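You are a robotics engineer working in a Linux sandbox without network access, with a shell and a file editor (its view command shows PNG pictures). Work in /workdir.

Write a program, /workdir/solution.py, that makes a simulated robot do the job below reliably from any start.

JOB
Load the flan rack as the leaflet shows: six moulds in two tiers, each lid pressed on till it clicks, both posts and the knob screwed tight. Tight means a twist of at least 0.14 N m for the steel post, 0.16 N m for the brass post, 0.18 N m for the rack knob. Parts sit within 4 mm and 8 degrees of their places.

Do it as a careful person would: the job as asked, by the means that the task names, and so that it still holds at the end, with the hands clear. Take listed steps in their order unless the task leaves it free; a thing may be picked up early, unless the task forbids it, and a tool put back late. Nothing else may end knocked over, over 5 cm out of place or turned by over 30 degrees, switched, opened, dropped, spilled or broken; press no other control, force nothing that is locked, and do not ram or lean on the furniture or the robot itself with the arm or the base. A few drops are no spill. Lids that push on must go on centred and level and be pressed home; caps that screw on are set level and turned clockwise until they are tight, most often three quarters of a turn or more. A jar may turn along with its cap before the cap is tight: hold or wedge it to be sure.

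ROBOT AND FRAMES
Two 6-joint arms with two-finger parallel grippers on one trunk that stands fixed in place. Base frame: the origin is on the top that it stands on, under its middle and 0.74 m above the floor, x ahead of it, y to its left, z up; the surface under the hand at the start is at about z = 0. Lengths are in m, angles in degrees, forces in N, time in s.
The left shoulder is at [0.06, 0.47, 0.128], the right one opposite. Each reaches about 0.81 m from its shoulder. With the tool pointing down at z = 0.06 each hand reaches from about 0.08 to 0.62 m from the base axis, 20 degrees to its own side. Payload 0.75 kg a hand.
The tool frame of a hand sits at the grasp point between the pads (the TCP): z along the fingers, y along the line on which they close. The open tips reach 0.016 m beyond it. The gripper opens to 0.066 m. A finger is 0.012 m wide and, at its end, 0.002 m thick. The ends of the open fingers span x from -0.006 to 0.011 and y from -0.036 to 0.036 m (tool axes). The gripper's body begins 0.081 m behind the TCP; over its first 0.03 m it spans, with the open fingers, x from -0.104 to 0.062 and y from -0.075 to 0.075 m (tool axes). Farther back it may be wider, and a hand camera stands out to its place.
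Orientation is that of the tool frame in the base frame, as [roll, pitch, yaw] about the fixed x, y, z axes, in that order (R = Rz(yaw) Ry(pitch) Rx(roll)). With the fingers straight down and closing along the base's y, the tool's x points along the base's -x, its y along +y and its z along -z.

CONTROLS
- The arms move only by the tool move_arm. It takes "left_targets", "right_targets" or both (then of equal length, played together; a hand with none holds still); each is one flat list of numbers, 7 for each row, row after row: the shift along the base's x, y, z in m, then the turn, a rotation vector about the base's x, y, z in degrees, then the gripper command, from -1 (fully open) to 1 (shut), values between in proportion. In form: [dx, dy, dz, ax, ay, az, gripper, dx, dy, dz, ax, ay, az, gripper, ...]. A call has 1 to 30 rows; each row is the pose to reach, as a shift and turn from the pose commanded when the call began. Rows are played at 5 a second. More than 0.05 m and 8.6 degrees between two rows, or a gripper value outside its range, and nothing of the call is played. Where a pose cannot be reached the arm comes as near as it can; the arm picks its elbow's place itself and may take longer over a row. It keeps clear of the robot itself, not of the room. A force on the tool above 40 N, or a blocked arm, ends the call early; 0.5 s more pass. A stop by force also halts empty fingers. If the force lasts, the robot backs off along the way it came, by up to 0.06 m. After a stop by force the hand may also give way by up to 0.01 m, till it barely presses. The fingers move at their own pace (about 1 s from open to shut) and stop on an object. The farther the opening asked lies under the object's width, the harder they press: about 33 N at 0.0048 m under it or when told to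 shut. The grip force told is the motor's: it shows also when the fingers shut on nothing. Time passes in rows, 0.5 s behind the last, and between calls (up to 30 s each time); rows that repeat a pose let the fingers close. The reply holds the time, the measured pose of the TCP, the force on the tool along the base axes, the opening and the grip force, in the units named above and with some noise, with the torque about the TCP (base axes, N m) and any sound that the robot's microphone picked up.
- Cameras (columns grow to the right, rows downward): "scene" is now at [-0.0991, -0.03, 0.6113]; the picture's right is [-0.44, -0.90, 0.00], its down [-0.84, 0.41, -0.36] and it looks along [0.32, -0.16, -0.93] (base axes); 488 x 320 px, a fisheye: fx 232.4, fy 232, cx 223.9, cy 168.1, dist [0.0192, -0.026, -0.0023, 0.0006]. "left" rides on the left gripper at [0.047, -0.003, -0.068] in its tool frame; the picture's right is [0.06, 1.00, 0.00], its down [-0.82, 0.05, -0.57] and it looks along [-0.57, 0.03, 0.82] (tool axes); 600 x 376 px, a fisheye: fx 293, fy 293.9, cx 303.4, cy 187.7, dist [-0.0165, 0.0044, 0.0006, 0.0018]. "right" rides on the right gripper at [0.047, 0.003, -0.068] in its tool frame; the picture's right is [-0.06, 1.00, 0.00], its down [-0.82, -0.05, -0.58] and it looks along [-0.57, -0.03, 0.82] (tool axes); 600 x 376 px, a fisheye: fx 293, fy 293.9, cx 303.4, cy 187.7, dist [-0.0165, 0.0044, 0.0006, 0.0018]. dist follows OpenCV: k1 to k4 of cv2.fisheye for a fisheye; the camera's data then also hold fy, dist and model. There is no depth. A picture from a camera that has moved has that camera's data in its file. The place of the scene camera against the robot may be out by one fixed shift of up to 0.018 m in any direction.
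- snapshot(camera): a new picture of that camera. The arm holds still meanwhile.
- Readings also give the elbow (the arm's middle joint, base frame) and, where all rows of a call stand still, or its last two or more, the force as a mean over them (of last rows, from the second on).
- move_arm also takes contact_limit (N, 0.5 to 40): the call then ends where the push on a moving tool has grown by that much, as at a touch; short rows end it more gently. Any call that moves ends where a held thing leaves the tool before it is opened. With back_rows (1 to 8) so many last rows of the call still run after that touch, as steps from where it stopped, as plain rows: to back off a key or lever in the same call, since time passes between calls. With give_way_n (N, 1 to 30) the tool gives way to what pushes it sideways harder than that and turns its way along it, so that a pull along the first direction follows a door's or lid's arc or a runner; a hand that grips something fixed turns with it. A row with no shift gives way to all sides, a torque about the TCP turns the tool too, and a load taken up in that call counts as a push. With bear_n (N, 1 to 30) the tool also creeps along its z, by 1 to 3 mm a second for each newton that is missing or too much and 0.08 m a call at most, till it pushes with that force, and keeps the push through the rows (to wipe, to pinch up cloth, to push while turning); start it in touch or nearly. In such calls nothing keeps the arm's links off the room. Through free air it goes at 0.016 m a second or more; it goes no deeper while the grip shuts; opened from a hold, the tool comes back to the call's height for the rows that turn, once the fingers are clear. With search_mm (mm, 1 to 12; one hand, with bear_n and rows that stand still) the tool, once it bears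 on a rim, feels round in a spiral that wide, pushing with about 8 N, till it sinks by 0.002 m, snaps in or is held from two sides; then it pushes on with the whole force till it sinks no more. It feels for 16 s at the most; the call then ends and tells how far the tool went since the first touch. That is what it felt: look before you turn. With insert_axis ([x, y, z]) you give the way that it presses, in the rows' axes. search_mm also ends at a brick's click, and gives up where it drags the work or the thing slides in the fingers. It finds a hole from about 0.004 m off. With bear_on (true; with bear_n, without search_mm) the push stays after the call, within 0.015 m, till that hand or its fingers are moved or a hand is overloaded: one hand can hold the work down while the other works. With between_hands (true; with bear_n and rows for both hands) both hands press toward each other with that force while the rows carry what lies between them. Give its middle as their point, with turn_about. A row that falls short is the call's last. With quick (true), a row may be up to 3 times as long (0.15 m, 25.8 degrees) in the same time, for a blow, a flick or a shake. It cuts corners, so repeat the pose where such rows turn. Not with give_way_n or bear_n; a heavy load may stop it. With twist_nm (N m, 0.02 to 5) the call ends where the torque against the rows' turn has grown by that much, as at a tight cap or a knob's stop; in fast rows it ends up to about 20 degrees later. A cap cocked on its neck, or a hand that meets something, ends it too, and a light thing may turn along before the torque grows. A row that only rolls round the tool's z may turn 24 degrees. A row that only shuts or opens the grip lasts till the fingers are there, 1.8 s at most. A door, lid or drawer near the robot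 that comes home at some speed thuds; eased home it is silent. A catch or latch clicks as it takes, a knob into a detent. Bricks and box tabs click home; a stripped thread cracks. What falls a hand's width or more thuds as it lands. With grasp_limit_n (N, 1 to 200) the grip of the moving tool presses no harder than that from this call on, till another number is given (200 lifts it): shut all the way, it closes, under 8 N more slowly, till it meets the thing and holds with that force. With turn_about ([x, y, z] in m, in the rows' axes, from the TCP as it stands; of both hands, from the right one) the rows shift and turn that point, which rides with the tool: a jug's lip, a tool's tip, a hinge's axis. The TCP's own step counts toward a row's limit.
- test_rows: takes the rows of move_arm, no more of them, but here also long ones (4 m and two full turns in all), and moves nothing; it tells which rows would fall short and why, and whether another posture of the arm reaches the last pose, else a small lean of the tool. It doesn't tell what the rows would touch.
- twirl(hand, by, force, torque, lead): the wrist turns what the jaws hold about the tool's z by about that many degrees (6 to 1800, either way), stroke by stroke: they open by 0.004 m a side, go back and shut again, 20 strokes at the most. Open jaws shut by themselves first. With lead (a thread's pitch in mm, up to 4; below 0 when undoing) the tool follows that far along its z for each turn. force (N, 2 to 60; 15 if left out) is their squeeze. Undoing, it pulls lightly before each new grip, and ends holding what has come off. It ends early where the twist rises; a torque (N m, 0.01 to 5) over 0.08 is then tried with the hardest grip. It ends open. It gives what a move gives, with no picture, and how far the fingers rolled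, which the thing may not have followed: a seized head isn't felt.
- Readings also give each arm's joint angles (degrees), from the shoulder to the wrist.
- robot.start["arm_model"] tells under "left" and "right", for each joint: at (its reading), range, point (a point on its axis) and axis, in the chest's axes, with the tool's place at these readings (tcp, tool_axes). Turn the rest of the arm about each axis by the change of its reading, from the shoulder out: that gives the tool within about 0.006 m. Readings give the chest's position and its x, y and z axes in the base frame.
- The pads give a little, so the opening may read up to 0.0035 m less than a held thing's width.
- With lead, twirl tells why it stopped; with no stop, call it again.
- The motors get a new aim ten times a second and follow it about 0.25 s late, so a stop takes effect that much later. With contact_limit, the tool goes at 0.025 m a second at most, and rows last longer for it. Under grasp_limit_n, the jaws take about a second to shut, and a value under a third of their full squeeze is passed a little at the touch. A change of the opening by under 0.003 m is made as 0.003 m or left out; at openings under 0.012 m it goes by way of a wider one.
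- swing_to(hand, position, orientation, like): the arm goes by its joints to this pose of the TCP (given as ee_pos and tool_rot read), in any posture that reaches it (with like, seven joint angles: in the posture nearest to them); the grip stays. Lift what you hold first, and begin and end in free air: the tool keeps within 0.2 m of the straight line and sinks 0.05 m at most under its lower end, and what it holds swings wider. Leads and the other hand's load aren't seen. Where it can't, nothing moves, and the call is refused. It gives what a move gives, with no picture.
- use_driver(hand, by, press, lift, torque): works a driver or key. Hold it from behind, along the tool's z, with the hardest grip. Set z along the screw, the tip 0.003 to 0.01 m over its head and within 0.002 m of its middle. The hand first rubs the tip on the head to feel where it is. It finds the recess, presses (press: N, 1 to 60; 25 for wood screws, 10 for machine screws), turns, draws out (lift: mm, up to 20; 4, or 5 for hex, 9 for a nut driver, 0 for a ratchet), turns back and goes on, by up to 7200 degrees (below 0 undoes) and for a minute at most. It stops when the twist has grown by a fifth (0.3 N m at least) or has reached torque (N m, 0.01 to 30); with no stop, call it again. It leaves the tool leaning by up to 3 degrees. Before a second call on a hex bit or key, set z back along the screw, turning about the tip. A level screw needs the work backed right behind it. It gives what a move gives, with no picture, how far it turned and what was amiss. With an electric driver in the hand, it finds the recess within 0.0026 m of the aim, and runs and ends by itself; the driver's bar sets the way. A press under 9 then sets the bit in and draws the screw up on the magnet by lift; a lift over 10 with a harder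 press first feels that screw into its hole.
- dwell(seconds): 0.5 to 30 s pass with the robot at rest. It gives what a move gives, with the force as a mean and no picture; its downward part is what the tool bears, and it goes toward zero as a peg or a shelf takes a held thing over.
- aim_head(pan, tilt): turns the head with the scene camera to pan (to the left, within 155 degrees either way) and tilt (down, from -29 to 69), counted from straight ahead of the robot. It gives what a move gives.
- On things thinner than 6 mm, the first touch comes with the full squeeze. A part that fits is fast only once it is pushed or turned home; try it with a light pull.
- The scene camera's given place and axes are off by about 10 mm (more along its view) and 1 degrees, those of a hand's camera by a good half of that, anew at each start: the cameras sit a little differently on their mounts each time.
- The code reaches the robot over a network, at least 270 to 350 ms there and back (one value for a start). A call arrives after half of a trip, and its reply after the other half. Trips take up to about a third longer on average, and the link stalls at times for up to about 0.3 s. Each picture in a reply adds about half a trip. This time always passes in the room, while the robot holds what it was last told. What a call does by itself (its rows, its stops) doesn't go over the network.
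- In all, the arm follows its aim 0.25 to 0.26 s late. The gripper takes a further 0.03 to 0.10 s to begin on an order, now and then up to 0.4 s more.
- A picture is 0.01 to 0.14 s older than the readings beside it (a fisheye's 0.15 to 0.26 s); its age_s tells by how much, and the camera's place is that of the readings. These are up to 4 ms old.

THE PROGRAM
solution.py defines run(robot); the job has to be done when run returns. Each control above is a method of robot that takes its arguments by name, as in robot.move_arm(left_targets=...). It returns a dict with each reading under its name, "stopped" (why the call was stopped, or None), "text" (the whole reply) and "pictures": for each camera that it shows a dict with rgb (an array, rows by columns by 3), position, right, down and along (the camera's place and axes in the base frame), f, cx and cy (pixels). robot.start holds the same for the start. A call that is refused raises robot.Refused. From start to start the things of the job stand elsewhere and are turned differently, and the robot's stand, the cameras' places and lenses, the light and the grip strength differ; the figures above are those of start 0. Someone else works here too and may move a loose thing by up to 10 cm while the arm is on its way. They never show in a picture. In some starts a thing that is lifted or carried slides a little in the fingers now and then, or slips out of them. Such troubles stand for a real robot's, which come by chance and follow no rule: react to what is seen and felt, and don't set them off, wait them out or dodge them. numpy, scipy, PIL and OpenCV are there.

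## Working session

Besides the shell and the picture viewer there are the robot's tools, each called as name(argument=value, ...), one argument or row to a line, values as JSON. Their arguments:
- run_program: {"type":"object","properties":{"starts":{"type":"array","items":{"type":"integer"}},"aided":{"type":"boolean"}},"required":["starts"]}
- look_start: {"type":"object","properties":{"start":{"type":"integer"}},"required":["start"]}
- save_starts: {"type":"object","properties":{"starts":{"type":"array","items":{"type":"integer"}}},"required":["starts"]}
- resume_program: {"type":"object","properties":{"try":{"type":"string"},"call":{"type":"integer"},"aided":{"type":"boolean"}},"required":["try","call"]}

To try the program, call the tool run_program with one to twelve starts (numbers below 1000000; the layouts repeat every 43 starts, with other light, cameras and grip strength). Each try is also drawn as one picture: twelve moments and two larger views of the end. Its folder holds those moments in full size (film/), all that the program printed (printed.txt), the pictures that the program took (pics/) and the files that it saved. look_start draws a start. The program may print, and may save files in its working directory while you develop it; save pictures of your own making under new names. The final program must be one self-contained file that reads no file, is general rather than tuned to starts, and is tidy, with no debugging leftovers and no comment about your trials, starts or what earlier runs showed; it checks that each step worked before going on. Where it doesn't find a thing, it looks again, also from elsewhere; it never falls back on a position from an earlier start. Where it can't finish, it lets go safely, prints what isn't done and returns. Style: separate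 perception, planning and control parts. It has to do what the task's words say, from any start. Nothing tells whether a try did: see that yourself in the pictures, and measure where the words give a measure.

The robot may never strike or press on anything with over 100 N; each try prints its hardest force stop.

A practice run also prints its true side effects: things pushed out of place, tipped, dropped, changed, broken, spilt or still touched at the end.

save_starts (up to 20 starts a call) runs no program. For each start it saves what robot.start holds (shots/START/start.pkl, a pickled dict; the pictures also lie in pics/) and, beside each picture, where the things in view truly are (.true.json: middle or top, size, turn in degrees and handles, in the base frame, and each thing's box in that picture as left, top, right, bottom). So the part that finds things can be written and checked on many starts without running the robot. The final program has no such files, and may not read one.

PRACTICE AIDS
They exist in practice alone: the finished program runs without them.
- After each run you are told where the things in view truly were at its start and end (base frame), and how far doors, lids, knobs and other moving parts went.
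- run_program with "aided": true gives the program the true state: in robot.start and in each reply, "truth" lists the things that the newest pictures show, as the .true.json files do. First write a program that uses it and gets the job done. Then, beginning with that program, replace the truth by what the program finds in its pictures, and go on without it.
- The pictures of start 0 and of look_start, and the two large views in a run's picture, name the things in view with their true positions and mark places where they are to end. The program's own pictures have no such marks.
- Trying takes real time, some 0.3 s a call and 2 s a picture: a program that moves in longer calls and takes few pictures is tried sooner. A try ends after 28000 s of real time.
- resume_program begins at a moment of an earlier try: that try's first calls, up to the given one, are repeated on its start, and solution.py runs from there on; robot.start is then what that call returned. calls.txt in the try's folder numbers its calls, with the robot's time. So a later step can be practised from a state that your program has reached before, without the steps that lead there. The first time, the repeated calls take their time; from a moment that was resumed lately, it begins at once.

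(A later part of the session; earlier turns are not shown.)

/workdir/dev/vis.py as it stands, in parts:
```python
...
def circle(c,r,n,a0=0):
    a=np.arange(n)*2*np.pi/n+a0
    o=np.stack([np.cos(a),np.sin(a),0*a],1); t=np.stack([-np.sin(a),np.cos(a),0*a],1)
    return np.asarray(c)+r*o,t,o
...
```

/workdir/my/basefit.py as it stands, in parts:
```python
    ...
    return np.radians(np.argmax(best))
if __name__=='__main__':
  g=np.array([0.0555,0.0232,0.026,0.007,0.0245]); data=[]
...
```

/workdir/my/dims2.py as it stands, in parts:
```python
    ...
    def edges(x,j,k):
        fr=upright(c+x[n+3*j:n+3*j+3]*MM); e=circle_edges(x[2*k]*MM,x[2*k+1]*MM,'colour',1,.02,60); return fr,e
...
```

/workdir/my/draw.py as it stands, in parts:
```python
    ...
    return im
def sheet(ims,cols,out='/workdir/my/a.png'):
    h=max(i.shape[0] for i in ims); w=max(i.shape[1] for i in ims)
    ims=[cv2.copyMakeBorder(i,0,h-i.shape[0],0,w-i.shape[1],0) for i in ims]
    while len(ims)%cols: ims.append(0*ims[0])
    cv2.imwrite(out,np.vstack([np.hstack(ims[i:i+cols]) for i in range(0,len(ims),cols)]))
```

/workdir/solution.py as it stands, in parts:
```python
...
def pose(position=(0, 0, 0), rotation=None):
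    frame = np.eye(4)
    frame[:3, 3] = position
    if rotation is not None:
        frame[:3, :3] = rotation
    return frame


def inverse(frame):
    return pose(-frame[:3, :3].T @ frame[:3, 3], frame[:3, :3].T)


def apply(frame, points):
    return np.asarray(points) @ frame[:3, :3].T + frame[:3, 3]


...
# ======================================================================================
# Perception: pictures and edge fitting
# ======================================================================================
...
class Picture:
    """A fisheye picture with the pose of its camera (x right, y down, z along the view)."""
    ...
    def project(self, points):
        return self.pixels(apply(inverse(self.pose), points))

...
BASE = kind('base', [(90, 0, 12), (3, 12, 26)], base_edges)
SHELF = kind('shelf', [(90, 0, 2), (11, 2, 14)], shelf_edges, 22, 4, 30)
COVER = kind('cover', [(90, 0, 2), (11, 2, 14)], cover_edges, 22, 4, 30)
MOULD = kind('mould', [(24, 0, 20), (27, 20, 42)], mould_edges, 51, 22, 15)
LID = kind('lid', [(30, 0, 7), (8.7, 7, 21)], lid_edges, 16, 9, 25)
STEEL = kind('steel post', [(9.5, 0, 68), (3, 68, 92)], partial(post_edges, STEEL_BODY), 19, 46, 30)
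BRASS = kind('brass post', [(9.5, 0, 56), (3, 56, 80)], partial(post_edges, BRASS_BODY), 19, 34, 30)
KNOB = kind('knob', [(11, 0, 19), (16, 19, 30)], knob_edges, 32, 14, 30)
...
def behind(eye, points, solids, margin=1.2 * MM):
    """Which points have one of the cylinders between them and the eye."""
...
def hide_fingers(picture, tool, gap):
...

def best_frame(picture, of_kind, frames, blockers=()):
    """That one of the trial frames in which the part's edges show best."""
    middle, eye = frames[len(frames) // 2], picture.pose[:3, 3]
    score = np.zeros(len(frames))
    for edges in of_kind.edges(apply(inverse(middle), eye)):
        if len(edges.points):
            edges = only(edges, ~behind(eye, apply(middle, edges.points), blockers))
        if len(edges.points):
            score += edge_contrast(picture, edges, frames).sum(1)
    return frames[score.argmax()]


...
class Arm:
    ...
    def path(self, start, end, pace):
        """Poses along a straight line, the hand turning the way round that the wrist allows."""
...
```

run_program(
  starts=[1],
  aided=true,
)

```text
start 1: the program ran to its end; ended at 510 s after 273 calls; force stops 0; side effects: flan post1 is still touched; picture: runs/006_start1/film.png
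truly, at the start (base frame, m): flan rack base middle [0.325, -0.072, 0.013], turned -98.0 degrees; flan mould middle [0.15, 0.274, 0.021], turned -119.0 degrees; flan mould middle [0.233, 0.25, 0.027], turned -90.0 degrees; flan mould middle [0.215, 0.149, 0.027], turned 97.0 degrees; flan mould middle [0.298, 0.1, 0.027], turned -90.0 degrees; flan mould middle [0.384, 0.1, 0.027], turned -90.0 degrees; flan mould middle [0.468, 0.1, 0.027], turned -90.0 degrees; rack shelf middle [0.406, 0.282, 0.013], turned -90.0 degrees; rack cover middle [0.406, -0.422, 0.013], turned -90.0 degrees; mould lid middle [0.233, -0.48, 0.017], turned -90.0 degrees; mould lid middle [0.233, -0.39, 0.017], turned -90.0 degrees; mould lid middle [0.118, -0.235, 0.011], turned 148.0 degrees; mould lid middle [0.298, -0.24, 0.017], turned -90.0 degrees; mould lid middle [0.384, -0.24, 0.017], turned -90.0 degrees; mould lid middle [0.468, -0.24, 0.017], turned -90.0 degrees; steel post middle [0.312, 0.168, 0.052], turned -90.0 degrees
truly, at the end (base frame, m): flan rack base middle [0.325, -0.072, 0.013], turned -98.0 degrees; flan mould middle [0.359, -0.028, 0.035], turned -119.0 degrees; flan mould middle [0.346, -0.124, 0.035], turned -45.0 degrees; flan mould middle [0.269, -0.065, 0.035], turned 29.0 degrees; flan mould middle [0.298, 0.1, 0.027], turned -90.0 degrees; flan mould middle [0.384, 0.1, 0.027], turned -90.0 degrees; flan mould middle [0.468, 0.1, 0.027], turned -90.0 degrees; rack shelf middle [0.406, 0.282, 0.013], turned -90.0 degrees; rack cover middle [0.406, -0.422, 0.013], turned -90.0 degrees; mould lid middle [0.269, -0.065, 0.062], turned -99.0 degrees; mould lid middle [0.346, -0.124, 0.062], turned -5.0 degrees; mould lid middle [0.359, -0.028, 0.062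], turned -159.0 degrees; mould lid middle [0.298, -0.24, 0.017], turned -90.0 degrees; mould lid middle [0.384, -0.24, 0.017], turned -90.0 degrees; mould lid middle [0.468, -0.24, 0.017], turned -90.0 degrees; steel post middle [0.324, -0.072, 0.066], turned -104.0 degrees
] tilt 0.12 sd [ 0.1  0.1  0.1] [ 0.3  0.5] gap 15.5
#218  plate 0.9 [ 0.2  0.1  0.7] [-0.3  0.  -0. ] sd [ 0.1  0.1  0.2]
#219  over [ 0.5 -0.   0. ]
#220    touch [ 0.2  0.3 -0.3] [ 0.1 -0.  -0.3] F [ 2.   1.6  1.3] gap 15.5
#221    6 [ 0.5  0.6 -1.6] [ 0.3 -0.3 -0.3] F [ 0.5  1.2  6.3] gap 15.5
   #222 move_arm:  heard: snap
#222    12 [-0.1  0.5 -2.4] [ 0.4 -0.2 -0.3] F [-0.1 -0.2 12.6] gap 15.5
#223    20 [-0.2  0.6 -2.4] [ 0.7 -0.4 -0.5] F [-3.  -3.  19.5] gap 15.5
#224    28 [-0.3  0.6 -2.4] [ 1.1 -0.6 -0.5] F [-2.6 -3.9 29.5] gap 15.5
#225  held pressed lid 0.63 change [ 0.1  0.2  0. ] [-0.6  0.6 -0. ] at [  2.3   0.3  25.1] tilt 0.46 sd [ 0.1  0.1  0.1] [ 0.3  0.5] gap 15.5
#229  plate 0.88 [ 0.1 -0.5 -0.2] [-0.  -0.1 -0.4] sd [ 0.1  0.1  0.2]
#229  lid at 0.65 [ 0.8  1.  -2.6] 1.56
#232  see steel post 0.81 [-4.8 -1.6 -2. ]
#234  see steel post 0.76 [ 0.2  0.5  0.3]
#239  grasp steel post miss [ 0.5  0.   1.2] gap 18.1 31.8 moved [-0.7  0.4 -1.2]
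#241  held lift steel post 0.77 change [-0.1  0.2 -1.5] [-0.2  0.3 -0. ] at [  1.9   0.3  59.2] tilt 0.6 sd [ 0.1  0.1  0.2] [ 0.1  0.1] gap 18.1
#243  held stage steel post 0.82 change [-0.1 -0.1  0.6] [ 0.1  0.1 -0. ] at [  1.8   0.2  59.8] tilt 0.2 sd [ 0.1  0.1  0.2] [ 0.1  0.1] gap 18.1
#245  down [-0.2 -0.6  0. ] [ 0.6 -2.4  6.5]
#248  see steel post 0.78 [-0.2  0.5 -0.9]
#251  see steel post 0.66 [ 3.4  3.6 -3.6]
#253  see steel post 0.81 [ 0.1 -0.7 -0.1]
#259  grasp steel post miss [ 0.2  1.7  2.4] gap 18.1 32.4 moved [ 0.1 -1.  -0.5]
#261  held lift steel post 0.72 change [ 1.2  0.1  1. ] [-0.1  0.6 -0. ] at [  1.7   0.4  60.6] tilt 0.82 sd [ 0.1  0.2  0.2] [ 0.2  0.1] gap 18.1
#263  held hover steel post 0.61 change [-0.5  0.1  0.5] [-0.1 -0.2  0. ] at [  1.2   0.6  61.1] tilt 0.68 sd [ 0.1  0.2  0.2] [ 0.1  0.1] gap 18.1
#263  plate 0.94 [-0.2  1.1 -0.2] [ 0. -0.  0.] sd [ 0.9  1.1  0.7]
#268  over [ 0.1  0.  -0.1]
#269  held over steel post 0.66 change [ 0.1 -0.2 -0.1] [ 0.2 -0.  -0. ] at [  1.3   0.4  61. ] tilt 0.27 sd [ 0.1  0.2  0.2] [ 0.2  0.1] gap 18.1
#269  plate 0.91 [ 0.3  0.2 -0.6] [-0. -0. -0.] sd [ 1.2  1.5  0.9]
#270    0.01 [ 0.6 -0.1 14.8] [ 0.1 -0.2  0.1] F [-3.3 -6.4  4.9] gap 18.1
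#271    0.01 [ 0.   0.   8.2] [ 0.2 -0.  -0.3] F [-2.7 -8.8  3.7] gap 18.1
#272    0.0 [ 0.3  0.2  4.2] [-0.2 -0.1  0. ] F [-2.4 -6.7  4.3] gap 18.1
#273  held on stud steel post 0.53 change [-0.1  0.9 -0.3] [-0.6 -0.2  0. ] at [  1.2   1.3  60.7] tilt 0.22 sd [ 0.2  0.2  0.2] [ 0.2  0.1] gap 18.1
```

```bash
cd /workdir && cat runs/006_start1/printed.txt | cut -c1-210
```

```text
#4 cal 0 0.81
#6 cal 1 0.77
#8 cal 2 0.83
#10 cal 3 0.9
#12 cal 4 0.81
#12 offsets [-0.  -0.2  0.4  0.6  0.5 -3. ] rms 0.59
#14 cal 0 0.8
#16 cal 1 0.82
#18 cal 2 0.8
#20 cal 3 0.78
#22 cal 4 0.83
#22 offsets [-0.   0.4 -0.2  1.3 -0.1 -3.1] rms 1.06
#25  see mould 0.55 [-5.1  0.6  1.7]
#27  see mould 0.55 [ 0.   0.1 -0.3]
#35  grasp mould miss [ 0.3 -0.7  1. ] gap 49.7 15.0 moved [ 0.4  2.  -2.5]
#37  held lift mould 0.66 change [-2.4 -0.2  0.1] [ 0.4 -0.   0. ] at [-0.8 -0.1 37.2] tilt 0.36 sd [ 0.2  0.3  0.2] [ 0.4  0.4] gap 49.7
#39  held stage mould 0.72 change [ 0.6  0.2 -0.5] [ 0.3  0.5  0. ] at [-0.3  0.1 36.6] tilt 0.64 sd [ 0.2  0.3  0.2] [ 0.4  0.3] gap 49.7
#41  down [ 1.2 -1.2  0.8] [ 0.1  2.7  4.4]
#44  see mould 0.5 [ 1.1 -0.6  0.1]
#47  see mould 0.69 [ 2.3  2.8 -1.8]
#49  see mould 0.72 [-0.2 -0.5  0.1]
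#53  grasp mould miss [ 0.7 -0.1  0.1] gap 50.1 14.9 moved [-0.8 -2.4 -3.4]
#55  held lift mould 0.76 change [-2.2 -0.  -1.2] [ 0.8 -0.5  0. ] at [-0.1  0.  36.7] tilt 1.24 sd [ 0.2  0.3  0.2] [ 0.3  0.3] gap 50.1
#57  held hover mould 0.63 change [ 1.3  0.5 -0.9] [-1.3  1.3  0. ] at [  1.2   0.5  35.8] tilt 1.58 sd [ 0.3  0.4  0.3] [ 0.4  0.4] gap 50.1
#57  plate 0.97 [ 0.2  0.3 -0.5] [ 0.1  0.1  0. ] sd [ 0.4  0.5  0.2]
#59  in ring [ 0.4 -0.3  0.1] [-0.   0.   0.3] [-2.6 -1.6  3.9]
#60  held down mould 0.8 change [ 0.4 -0.3 -0.3] [ 0.3 -1.1  0. ] at [  1.5   0.3  35.5] tilt 1.11 sd [ 0.2  0.3  0.2] [ 0.4  0.3] gap 50.0
#63  plate 0.81 [-0.1 -0.2 -0.2] [ 0.  0. -0.] sd [ 0.4  0.4  0.2]
#63  mould at 0.57 [ 0.   0.   0.9] 0.77
#66  see mould 0.11 [26.4 25.8 -1.4]
#68  see mould 0.37 [ 4.9  2.9 -1.6]
#74  grasp mould miss [-0.8 -0.9  0.1] gap 50.0 15.5 moved [ 1.2 -1.2  1.1]
#76  held lift mould 0.71 change [ 1.4  0.1 -2.3] [-0.4 -1.8 -0. ] at [  3.4   0.1  35.6] tilt 2.21 sd [ 0.2  0.3  0.2] [ 0.4  0.4] gap 50.0
#78  held stage mould 0.79 change [ 1.1  0.2 -0.8] [ 0.   1.2 -0. ] at [  4.4   0.4  34.8] tilt 0.95 sd [ 0.2  0.3  0.2] [ 0.3  0.2] gap 50.0
#80  down [-0.1 -0.4  1.1] [-0.4 -0.4  8.3]
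#83  see mould 0.76 [-0.2 -0.2  1.9]
#86  see mould 0.61 [ 2.8  1.1 -3.3]
#88  see mould 0.73 [ 0.3  0.2 -0.6]
#92  grasp mould miss [-1.  -0.4 -0.5] gap 50.5 15.3 moved [ 1.2 -0.3 -1.2]
#94  held lift mould 0.77 change [-2.1  0.2  0.5] [-0.3 -0.7 -0. ] at [  1.2   0.2  39. ] tilt 0.38 sd [ 0.2  0.3  0.2] [ 0.3  0.3] gap 50.5
#96  held hover mould 0.73 change [-0.2 -0.1  0.2] [ 0.2 -0.1  0. ] at [  1.    0.1  39.2] tilt 0.37 sd [ 0.4  0.2  0.3] [ 0.3  0.4] gap 50.5
#96  plate 0.89 [-0.2 -0.4  0.2] [ 0.2 -0.1 -0. ] sd [ 0.1  0.1  0.2]
#101  in ring [ 0.  -0.3  0.6] [ 1.1 -0.6 -0.7] [ 0.1  0.9  9.7]
#102  held down mould 0.68 change [ 0.3 -0.  -0.4] [ 0.1  0.3  0. ] at [  1.4   0.1  38.8] tilt 0.46 sd [ 0.4  0.2  0.3] [ 0.3  0.4] gap 50.5
#105  plate 0.78 [-0.3 -0.2 -0.2] [ 0.  -0.1  0.2] sd [ 0.1  0.1  0.1]
#105  mould at 0.49 [-0.   0.4  1.4] 0.24
#108  see mould 0.54 [-5.3 -0.1  1.2]
#110  see mould 0.61 [ 0.2 -0.  -0.3]
#115  grasp mould miss [-0.7  0.5 -0.2] gap 50.5 15.6 moved [ 0.6 -0.2 -0.5]
#117  held lift mould 0.68 change [-1.7  0.1  1. ] [ 0.  -0.1  0. ] at [  1.7   0.1  39.2] tilt 0.29 sd [ 0.3  0.3  0.2] [ 0.4  0.4] gap 50.5
#119  held stage mould 0.8 change [ 1.1  0.4 -1.4] [-0.6 -1.1 -0. ] at [  2.8   0.5  37.8] tilt 1.48 sd [ 0.2  0.3  0.2] [ 0.3  0.3] gap 50.5
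#121  down [ 0.  -1.2  0.5] [  2.8 -14.1  10.1]
#124  see mould 0.73 [ 0.  -1.   2.1]
#127  see mould 0.71 [ 2.9  1.6 -3.5]
#129  see mould 0.72 [ 0.6 -0.3 -0.4]
#138  grasp mould miss [-1.   0.2  2.2] gap 50.0 15.2 moved [ 1.2 -2.2 -4.3]
#140  held lift mould 0.79 change [-2.1 -0.2 -0.1] [ 0.8 -0.   0. ] at [ 0.7 -0.2 35.7] tilt 1.4 sd [ 0.2  0.3  0.2] [ 0.3  0.3] gap 50.0
#142  held hover mould 0.76 change [ 0.3  0.4 -0.2] [-0.9  0.3  0. ] at [  0.9   0.2  35.5] tilt 0.33 sd [ 0.2  0.3  0.2] [ 0.3  0.3] gap 50.0
#142  plate 0.9 [ 0.9  0.   0.9] [-0.3 -0.  -0. ] sd [ 0.1  0.1  0.2]
#148  in ring [-1.1 -1.5 -1.2] [ 0.1 -0.1  0.1] [-7.1 -7.4  5.1]
#149  held down mould 0.71 change [-0.2 -0.1  0.3] [-0.  -0.1  0. ] at [  0.7   0.1  35.7] tilt 0.68 sd [ 0.2  0.4  0.2] [ 0.3  0.3] gap 50.0
#152  plate 0.65 [-0.1  0.   0.2] [-0.   0.1 -0.3] sd [ 0.1  0.1  0.2]
#152  mould at 0.51 [ 0.4 -0.5  0.6] 0.89
#155  see lid 0.87 [-1.5  2.3 -1.5]
#157  see lid 0.63 [ 0.4 -0.3 -0.1]
#161  grasp lid miss [-0.3  0.7  0.3] gap 15.7 20.4 moved [ 0.3 -1.1 -0.6]
#163  held lift lid 0.59 change [-0.   0.2 -0.1] [-1.1 -0.4  0. ] at [  2.8   0.2  24.6] tilt 1.75 sd [ 0.1  0.1  0.2] [ 0.7  0.3] gap 15.7
#165  held hover lid 0.59 change [-0.   0.1  0.4] [ 1.3 -0.   0. ] at [  2.7   0.3  25. ] tilt 1.47 sd [ 0.1  0.1  0.1] [ 0.5  0.4] gap 15.7
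#165  plate 0.92 [-0.4  0.5 -1.1] [ 0.1  0.   0. ] sd [ 0.4  0.4  0.3]
#167  over [-0.4  0.6  0.5]
#168    touch [-0.   0.8  2.6] [ 0.5 -0.1  0.1] F [-3.4 -8.   8.3] gap 15.7
#169    3 [-0.2  0.9 -1. ] [ 0.4 -0.   0.2] F [-1.9 -7.2  9. ] gap 15.7
#170    6 [-0.   1.1 -1. ] [ 0.6 -0.2  0.2] F [-0.4 -3.6 12.3] gap 15.7
#171    9 [ 0.2  1.1 -1. ] [ 0.8 -0.3  0.1] F [-1.4 -5.3 14.9] gap 15.7
#172    12 [ 0.3  1.2 -1.1] [ 0.9 -0.5  0.1] F [-1.2 -6.5 16.6] gap 15.7
#173    15 [ 0.5  1.2 -1.4] [ 1.1 -0.6  0.1] F [-4.2 -8.4 17.9] gap 15.7
#174    18 [ 0.6  1.3 -1.5] [ 1.2 -0.7  0.1] F [ -4.8 -11.   20.8] gap 15.7
   #175 move_arm:  heard: snap
#175    21 [ 0.1  0.4 -2. ] [ 1.1 -0.6  0.1] F [ -4.9 -12.   23.2] gap 15.5
#176    24 [ 0.2  0.4 -2. ] [ 1.2 -0.7  0.1] F [ -5.  -11.1  26. ] gap 15.7
#177    27 [ 0.4  0.5 -2. ] [ 1.3 -0.8  0.2] F [ -5.5 -11.7  30.3] gap 15.7
#178  held pressed lid 0.65 change [ 0.2  0.  -0.1] [-0.3  0.6  0. ] at [  2.9   0.3  24.9] tilt 1.25 sd [ 0.1  0.1  0.1] [ 0.4  0.4] gap 15.7
#179    eased [ 0.2  0.2 -1.7] [ 0.4 -0.2  0.2] F [-10.9 -19.7   0.1] gap 15.7
#182  plate 0.88 [ 0.5  0.1 -0.1] [ 0.1  0.   0. ] sd [ 0.4  0.4  0.3]
#182  lid at 0.71 [ 0.7  0.8 -2.2] 0.58
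#184  see lid 0.75 [ 2.2  3.  -1.3]
#186  see lid 0.62 [-0.1 -0.1 -0. ]
#191  grasp lid miss [-0.5 -0.7  0. ] gap 15.7 24.3 moved [ 0.3  0.4 -0.1]
#193  held lift lid 0.58 change [ 0.5  0.2 -0.3] [-0.2 -0.6  0. ] at [  3.4   0.2  24.7] tilt 1.15 sd [ 0.1  0.1  0.1] [ 0.6  0.2] gap 15.7
#195  held hover lid 0.71 change [-0.2 -0.   0.2] [ 0.5 -0.2  0. ] at [  3.2   0.1  24.9] tilt 0.56 sd [ 0.1  0.1  0.1] [ 0.7  0.2] gap 15.7
#195  plate 0.92 [-0.7 -0.5  0.4] [ 0. -0. -0.] sd [ 0.1  0.1  0.2]
#196  over [ 0.1  0.   0.4]
#197    touch [ 1.2 -0.4  0.1] [ 0.1  0.2 -0.3] F [ 0.2 -0.7 -1. ] gap 15.7
#198    6 [ 1.6  0.2 -1.2] [ 0.4  0.1 -0.3] F [ 0.5 -1.   4.6] gap 15.7
   #199 move_arm:  heard: snap
#199    12 [ 1.5 -0.4 -1.9] [ 0.5 -0.1 -0.2] F [-0.7 -2.6  8.2] gap 15.7
#200    20 [ 1.5 -0.5 -1.9] [ 0.8 -0.1 -0.2] F [-2.4 -3.9 17.8] gap 15.7
#201    28 [ 1.5 -0.5 -1.9] [ 1.  -0.3 -0.2] F [-3.2 -7.  26.7] gap 15.7
#202  held pressed lid 0.68 change [ 0.1 -0.2 -0. ] [ 0.9 -0.1  0. ] at [ 3.3 -0.1 24.9] tilt 0.44 sd [ 0.1  0.1  0.1] [ 0.5  0.2] gap 15.7
#206  plate 0.87 [ 0.1  0.1 -0.1] [ 0.1 -0.1  0.1] sd [ 0.1  0.1  0.2]
#206  lid at 0.64 [ 0.4 -1.1 -1.4] 0.46
#208  see lid 0.75 [ 1.2  3.4 -1.5]
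#210  see lid 0.58 [-0.3 -0.3  0.5]
#214  grasp lid miss [ 0.3  0.2  0.3] gap 15.5 20.5 moved [-0.4 -0.2 -0.4]
#216  held lift lid 0.57 change [ 0.3  0.2  0.1] [-0.6 -0.6  0. ] at [  2.5   0.2  24.8] tilt 1.29 sd [ 0.1  0.1  0.1] [ 0.5  0.3] gap 15.5
#218  held hover lid 0.63 change [-0.3 -0.1  0.3] [ 0.4 -0.1  0. ] at [  2.2   0.1  25.1] tilt 0.12 sd [ 0.1  0.1  0.1] [ 0.3  0.5] gap 15.5
#218  plate 0.9 [ 0.2  0.1  0.7] [-0.3  0.  -0. ] sd [ 0.1  0.1  0.2]
#219  over [ 0.5 -0.   0. ]
#220    touch [ 0.2  0.3 -0.3] [ 0.1 -0.  -0.3] F [ 2.   1.6  1.3] gap 15.5
#221    6 [ 0.5  0.6 -1.6] [ 0.3 -0.3 -0.3] F [ 0.5  1.2  6.3] gap 15.5
   #222 move_arm:  heard: snap
#222    12 [-0.1  0.5 -2.4] [ 0.4 -0.2 -0.3] F [-0.1 -0.2 12.6] gap 15.5
#223    20 [-0.2  0.6 -2.4] [ 0.7 -0.4 -0.5] F [-3.  -3.  19.5] gap 15.5
#224    28 [-0.3  0.6 -2.4] [ 1.1 -0.6 -0.5] F [-2.6 -3.9 29.5] gap 15.5
#225  held pressed lid 0.63 change [ 0.1  0.2  0. ] [-0.6  0.6 -0. ] at [  2.3   0.3  25.1] tilt 0.46 sd [ 0.1  0.1  0.1] [ 0.3  0.5] gap 15.5
#229  plate 0.88 [ 0.1 -0.5 -0.2] [-0.  -0.1 -0.4] sd [ 0.1  0.1  0.2]
#229  lid at 0.65 [ 0.8  1.  -2.6] 1.56
#232  see steel post 0.81 [-4.8 -1.6 -2. ]
#234  see steel post 0.76 [ 0.2  0.5  0.3]
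#239  grasp steel post miss [ 0.5  0.   1.2] gap 18.1 31.8 moved [-0.7  0.4 -1.2]
#241  held lift steel post 0.77 change [-0.1  0.2 -1.5] [-0.2  0.3 -0. ] at [  1.9   0.3  59.2] tilt 0.6 sd [ 0.1  0.1  0.2] [ 0.1  0.1] gap 18.1
#243  held stage steel post 0.82 change [-0.1 -0.1  0.6] [ 0.1  0.1 -0. ] at [  1.8   0.2  59.8] tilt 0.2 sd [ 0.1  0.1  0.2] [ 0.1  0.1] gap 18.1
#245  down [-0.2 -0.6  0. ] [ 0.6 -2.4  6.5]
#248  see steel post 0.78 [-0.2  0.5 -0.9]
#251  see steel post 0.66 [ 3.4  3.6 -3.6]
#253  see steel post 0.81 [ 0.1 -0.7 -0.1]
#259  grasp steel post miss [ 0.2  1.7  2.4] gap 18.1 32.4 moved [ 0.1 -1.  -0.5]
#261  held lift steel post 0.72 change [ 1.2  0.1  1. ] [-0.1  0.6 -0. ] at [  1.7   0.4  60.6] tilt 0.82 sd [ 0.1  0.2  0.2] [ 0.2  0.1] gap 18.1
#263  held hover steel post 0.61 change [-0.5  0.1  0.5] [-0.1 -0.2  0. ] at [  1.2   0.6  61.1] tilt 0.68 sd [ 0.1  0.2  0.2] [ 0.1  0.1] gap 18.1
#263  plate 0.94 [-0.2  1.1 -0.2] [ 0. -0.  0.] sd [ 0.9  1.1  0.7]
#268  over [ 0.1  0.  -0.1]
#269  held over steel post 0.66 change [ 0.1 -0.2 -0.1] [ 0.2 -0.  -0. ] at [  1.3   0.4  61. ] tilt 0.27 sd [ 0.1  0.2  0.2] [ 0.2  0.1] gap 18.1
#269  plate 0.91 [ 0.3  0.2 -0.6] [-0. -0. -0.] sd [ 1.2  1.5  0.9]
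#270    0.01 [ 0.6 -0.1 14.8] [ 0.1 -0.2  0.1] F [-3.3 -6.4  4.9] gap 18.1
#271    0.01 [ 0.   0.   8.2] [ 0.2 -0.  -0.3] F [-2.7 -8.8  3.7] gap 18.1
#272    0.0 [ 0.3  0.2  4.2] [-0.2 -0.1  0. ] F [-2.4 -6.7  4.3] gap 18.1
#273  held on stud steel post 0.53 change [-0.1  0.9 -0.3] [-0.6 -0.2  0. ] at [  1.2   1.3  60.7] tilt 0.22 sd [ 0.2  0.2  0.2] [ 0.2  0.1] gap 18.1
```

View /workdir/runs/006_start1/film.png

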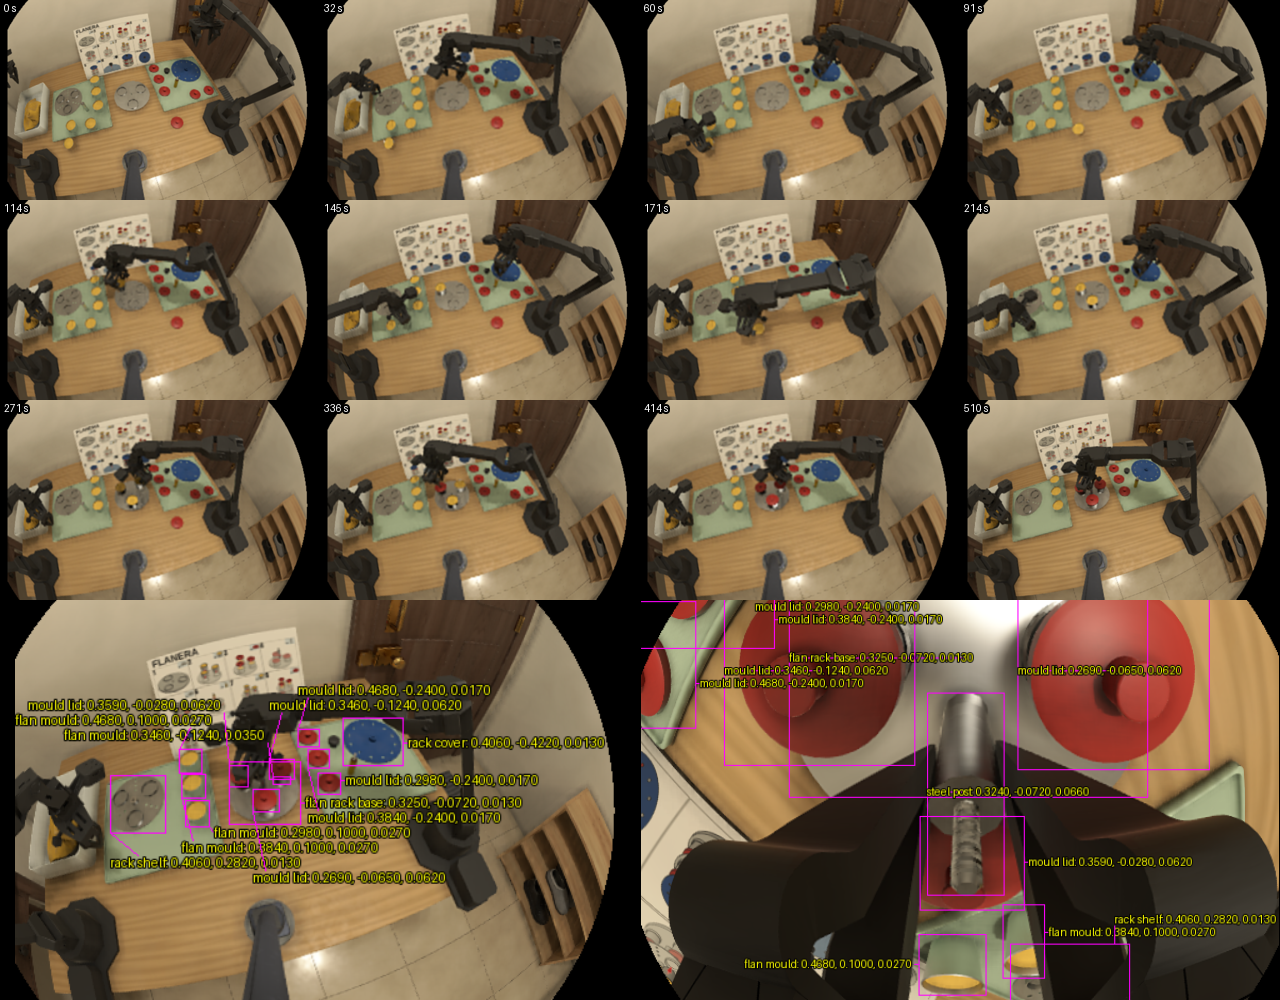

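```bash
cd /workdir && ls -l --time-style=full-iso runs/006_start1 | head; ls -l --time-style=full-iso runs/006_start1/pics | sed -n '2p;20p;60p;100p;$p'; ls -l --time-style=full-iso solution.py runs/004_start1/log.pkl runs/004_start2/log.pkl runs/005_start1/log.pkl dev/e1.py dev/e2.py; wc -l runs/00*/calls.txt; tail -2 runs/006_start1/calls.txt
cat > my/fits.py <<'EOF'
import sys,pickle; sys.path.insert(0,'/workdir/my')
from draw import *
KINDS={k.name:k for k in (BASE,SHELF,COVER,MOULD,LID,STEEL,BRASS,KNOB)}
def load(run):
    L=pickle.load(open(f'/workdir/runs/{run}/log.pkl','rb'))
    return L,{l['n']:l for l in L if l['kind']=='call'}
def pic_of(C,l):
    d=list(C[l['shot']]['r']['pictures'].values())[0]; p=Picture(d); p.pose=l['cam']
    if l['hand']: hide_fingers(p,l['hand'][1],l['hand'][2])
    return p
def full(p,fits,label,zoom=1.3):
    im=cv2.resize(np.ascontiguousarray(p.rgb[...,::-1]*(1-.3*(p.hidden>0)[...,None]*np.array([1,1,0],np.float32))),None,fx=zoom,fy=zoom,interpolation=cv2.INTER_CUBIC).clip(0,255)
    im=(255*(im/255)**.8).astype(np.uint8)
    for l,col in zip(fits,[(255,255,0),(255,0,255),(0,255,0),(0,255,255)]*9):
        T=l['fit'][0]; eye=p.pose[:3,3]
        for e in KINDS[l['name']].edges(apply(inverse(T),eye)):
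            if len(e.points):
                P=apply(T,e.points); P=P[~behind(eye,P,l['blockers'])]
                for u in (p.project(P)+.5)*zoom-.5: cv2.circle(im,tuple(u.round().astype(int).clip(-9999,9999).tolist()),1,col,-1)
    cv2.putText(im,label+' '+' '.join('%.2f'%l['fit'][1] for l in fits),(4,16),0,.55,(0,255,255),2)
    return im
if __name__=='__main__':
    L,C=load(sys.argv[1]); ims=[]
    for n in map(int,sys.argv[2].split(',')):
        F=[l for l in L if l['kind']=='fit' and l['shot']==n]
        if F: ims.append(full(pic_of(C,F[0]),F,str(n),float(sys.argv[4]) if len(sys.argv)>4 else 1.1))
        else: ims.append(full(Picture(list(C[n]['r']['pictures'].values())[0]),[],str(n),float(sys.argv[4]) if len(sys.argv)>4 else 1.1))
    sheet(ims,int(sys.argv[3]) if len(sys.argv)>3 else 3)
EOF
python my/fits.py 006_start1 57,63,66,68,96,142,165,182,218,229,263,273
```

```text
total 52164
-rw-r--r-- 1 agent agent     5571 1970-01-01 00:00:00.000000000 +0000 calls.txt
drwxr-xr-x 2 agent agent     4096 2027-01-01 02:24:48.210102923 +0000 film
-rw-r--r-- 1 agent agent  1498652 1970-01-01 00:00:00.000000000 +0000 film.png
-rw-r--r-- 1 agent agent 51841455 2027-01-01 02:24:10.486101757 +0000 log.pkl
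drwxr-xr-x 2 agent agent     4096 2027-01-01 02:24:10.388194290 +0000 pics
-rw-r--r-- 1 agent agent     9934 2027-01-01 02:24:10.446101755 +0000 printed.txt
-rw-r--r-- 1 agent agent    41889 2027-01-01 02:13:30.193043531 +0000 solution.py
-rw-r--r-- 1 agent agent    271 1970-01-01 00:00:00.000000000 +0000 000_left.json
-rw-r--r-- 1 agent agent    278 1970-01-01 00:00:00.000000000 +0000 020_right.json
-rw-r--r-- 1 agent agent    272 1970-01-01 00:00:00.000000000 +0000 109_right.json
-rw-r--r-- 1 agent agent    273 1970-01-01 00:00:00.000000000 +0000 198_right.json
-rw-r--r-- 1 agent agent 308672 1970-01-01 00:00:00.000000000 +0000 315_right.png
-rw-r--r-- 1 agent agent     1592 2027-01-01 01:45:17.789906153 +0000 dev/e1.py
-rw-r--r-- 1 agent agent     2614 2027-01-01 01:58:07.562567475 +0000 dev/e2.py
-rw-r--r-- 1 agent agent 35911379 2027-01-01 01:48:58.646036461 +0000 runs/004_start1/log.pkl
-rw-r--r-- 1 agent agent 35910902 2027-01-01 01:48:58.670036462 +0000 runs/004_start2/log.pkl
-rw-r--r-- 1 agent agent 25679758 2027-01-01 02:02:38.122061798 +0000 runs/005_start1/log.pkl
-rw-r--r-- 1 agent agent    41889 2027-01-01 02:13:10.454081349 +0000 solution.py
   49 runs/003_start1/calls.txt
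  121 runs/004_start1/calls.txt
  121 runs/004_start2/calls.txt
  152 runs/005_start1/calls.txt
  273 runs/006_start1/calls.txt
  716 total
272 509.7 s move_arm
273 510.0 s snapshot
```

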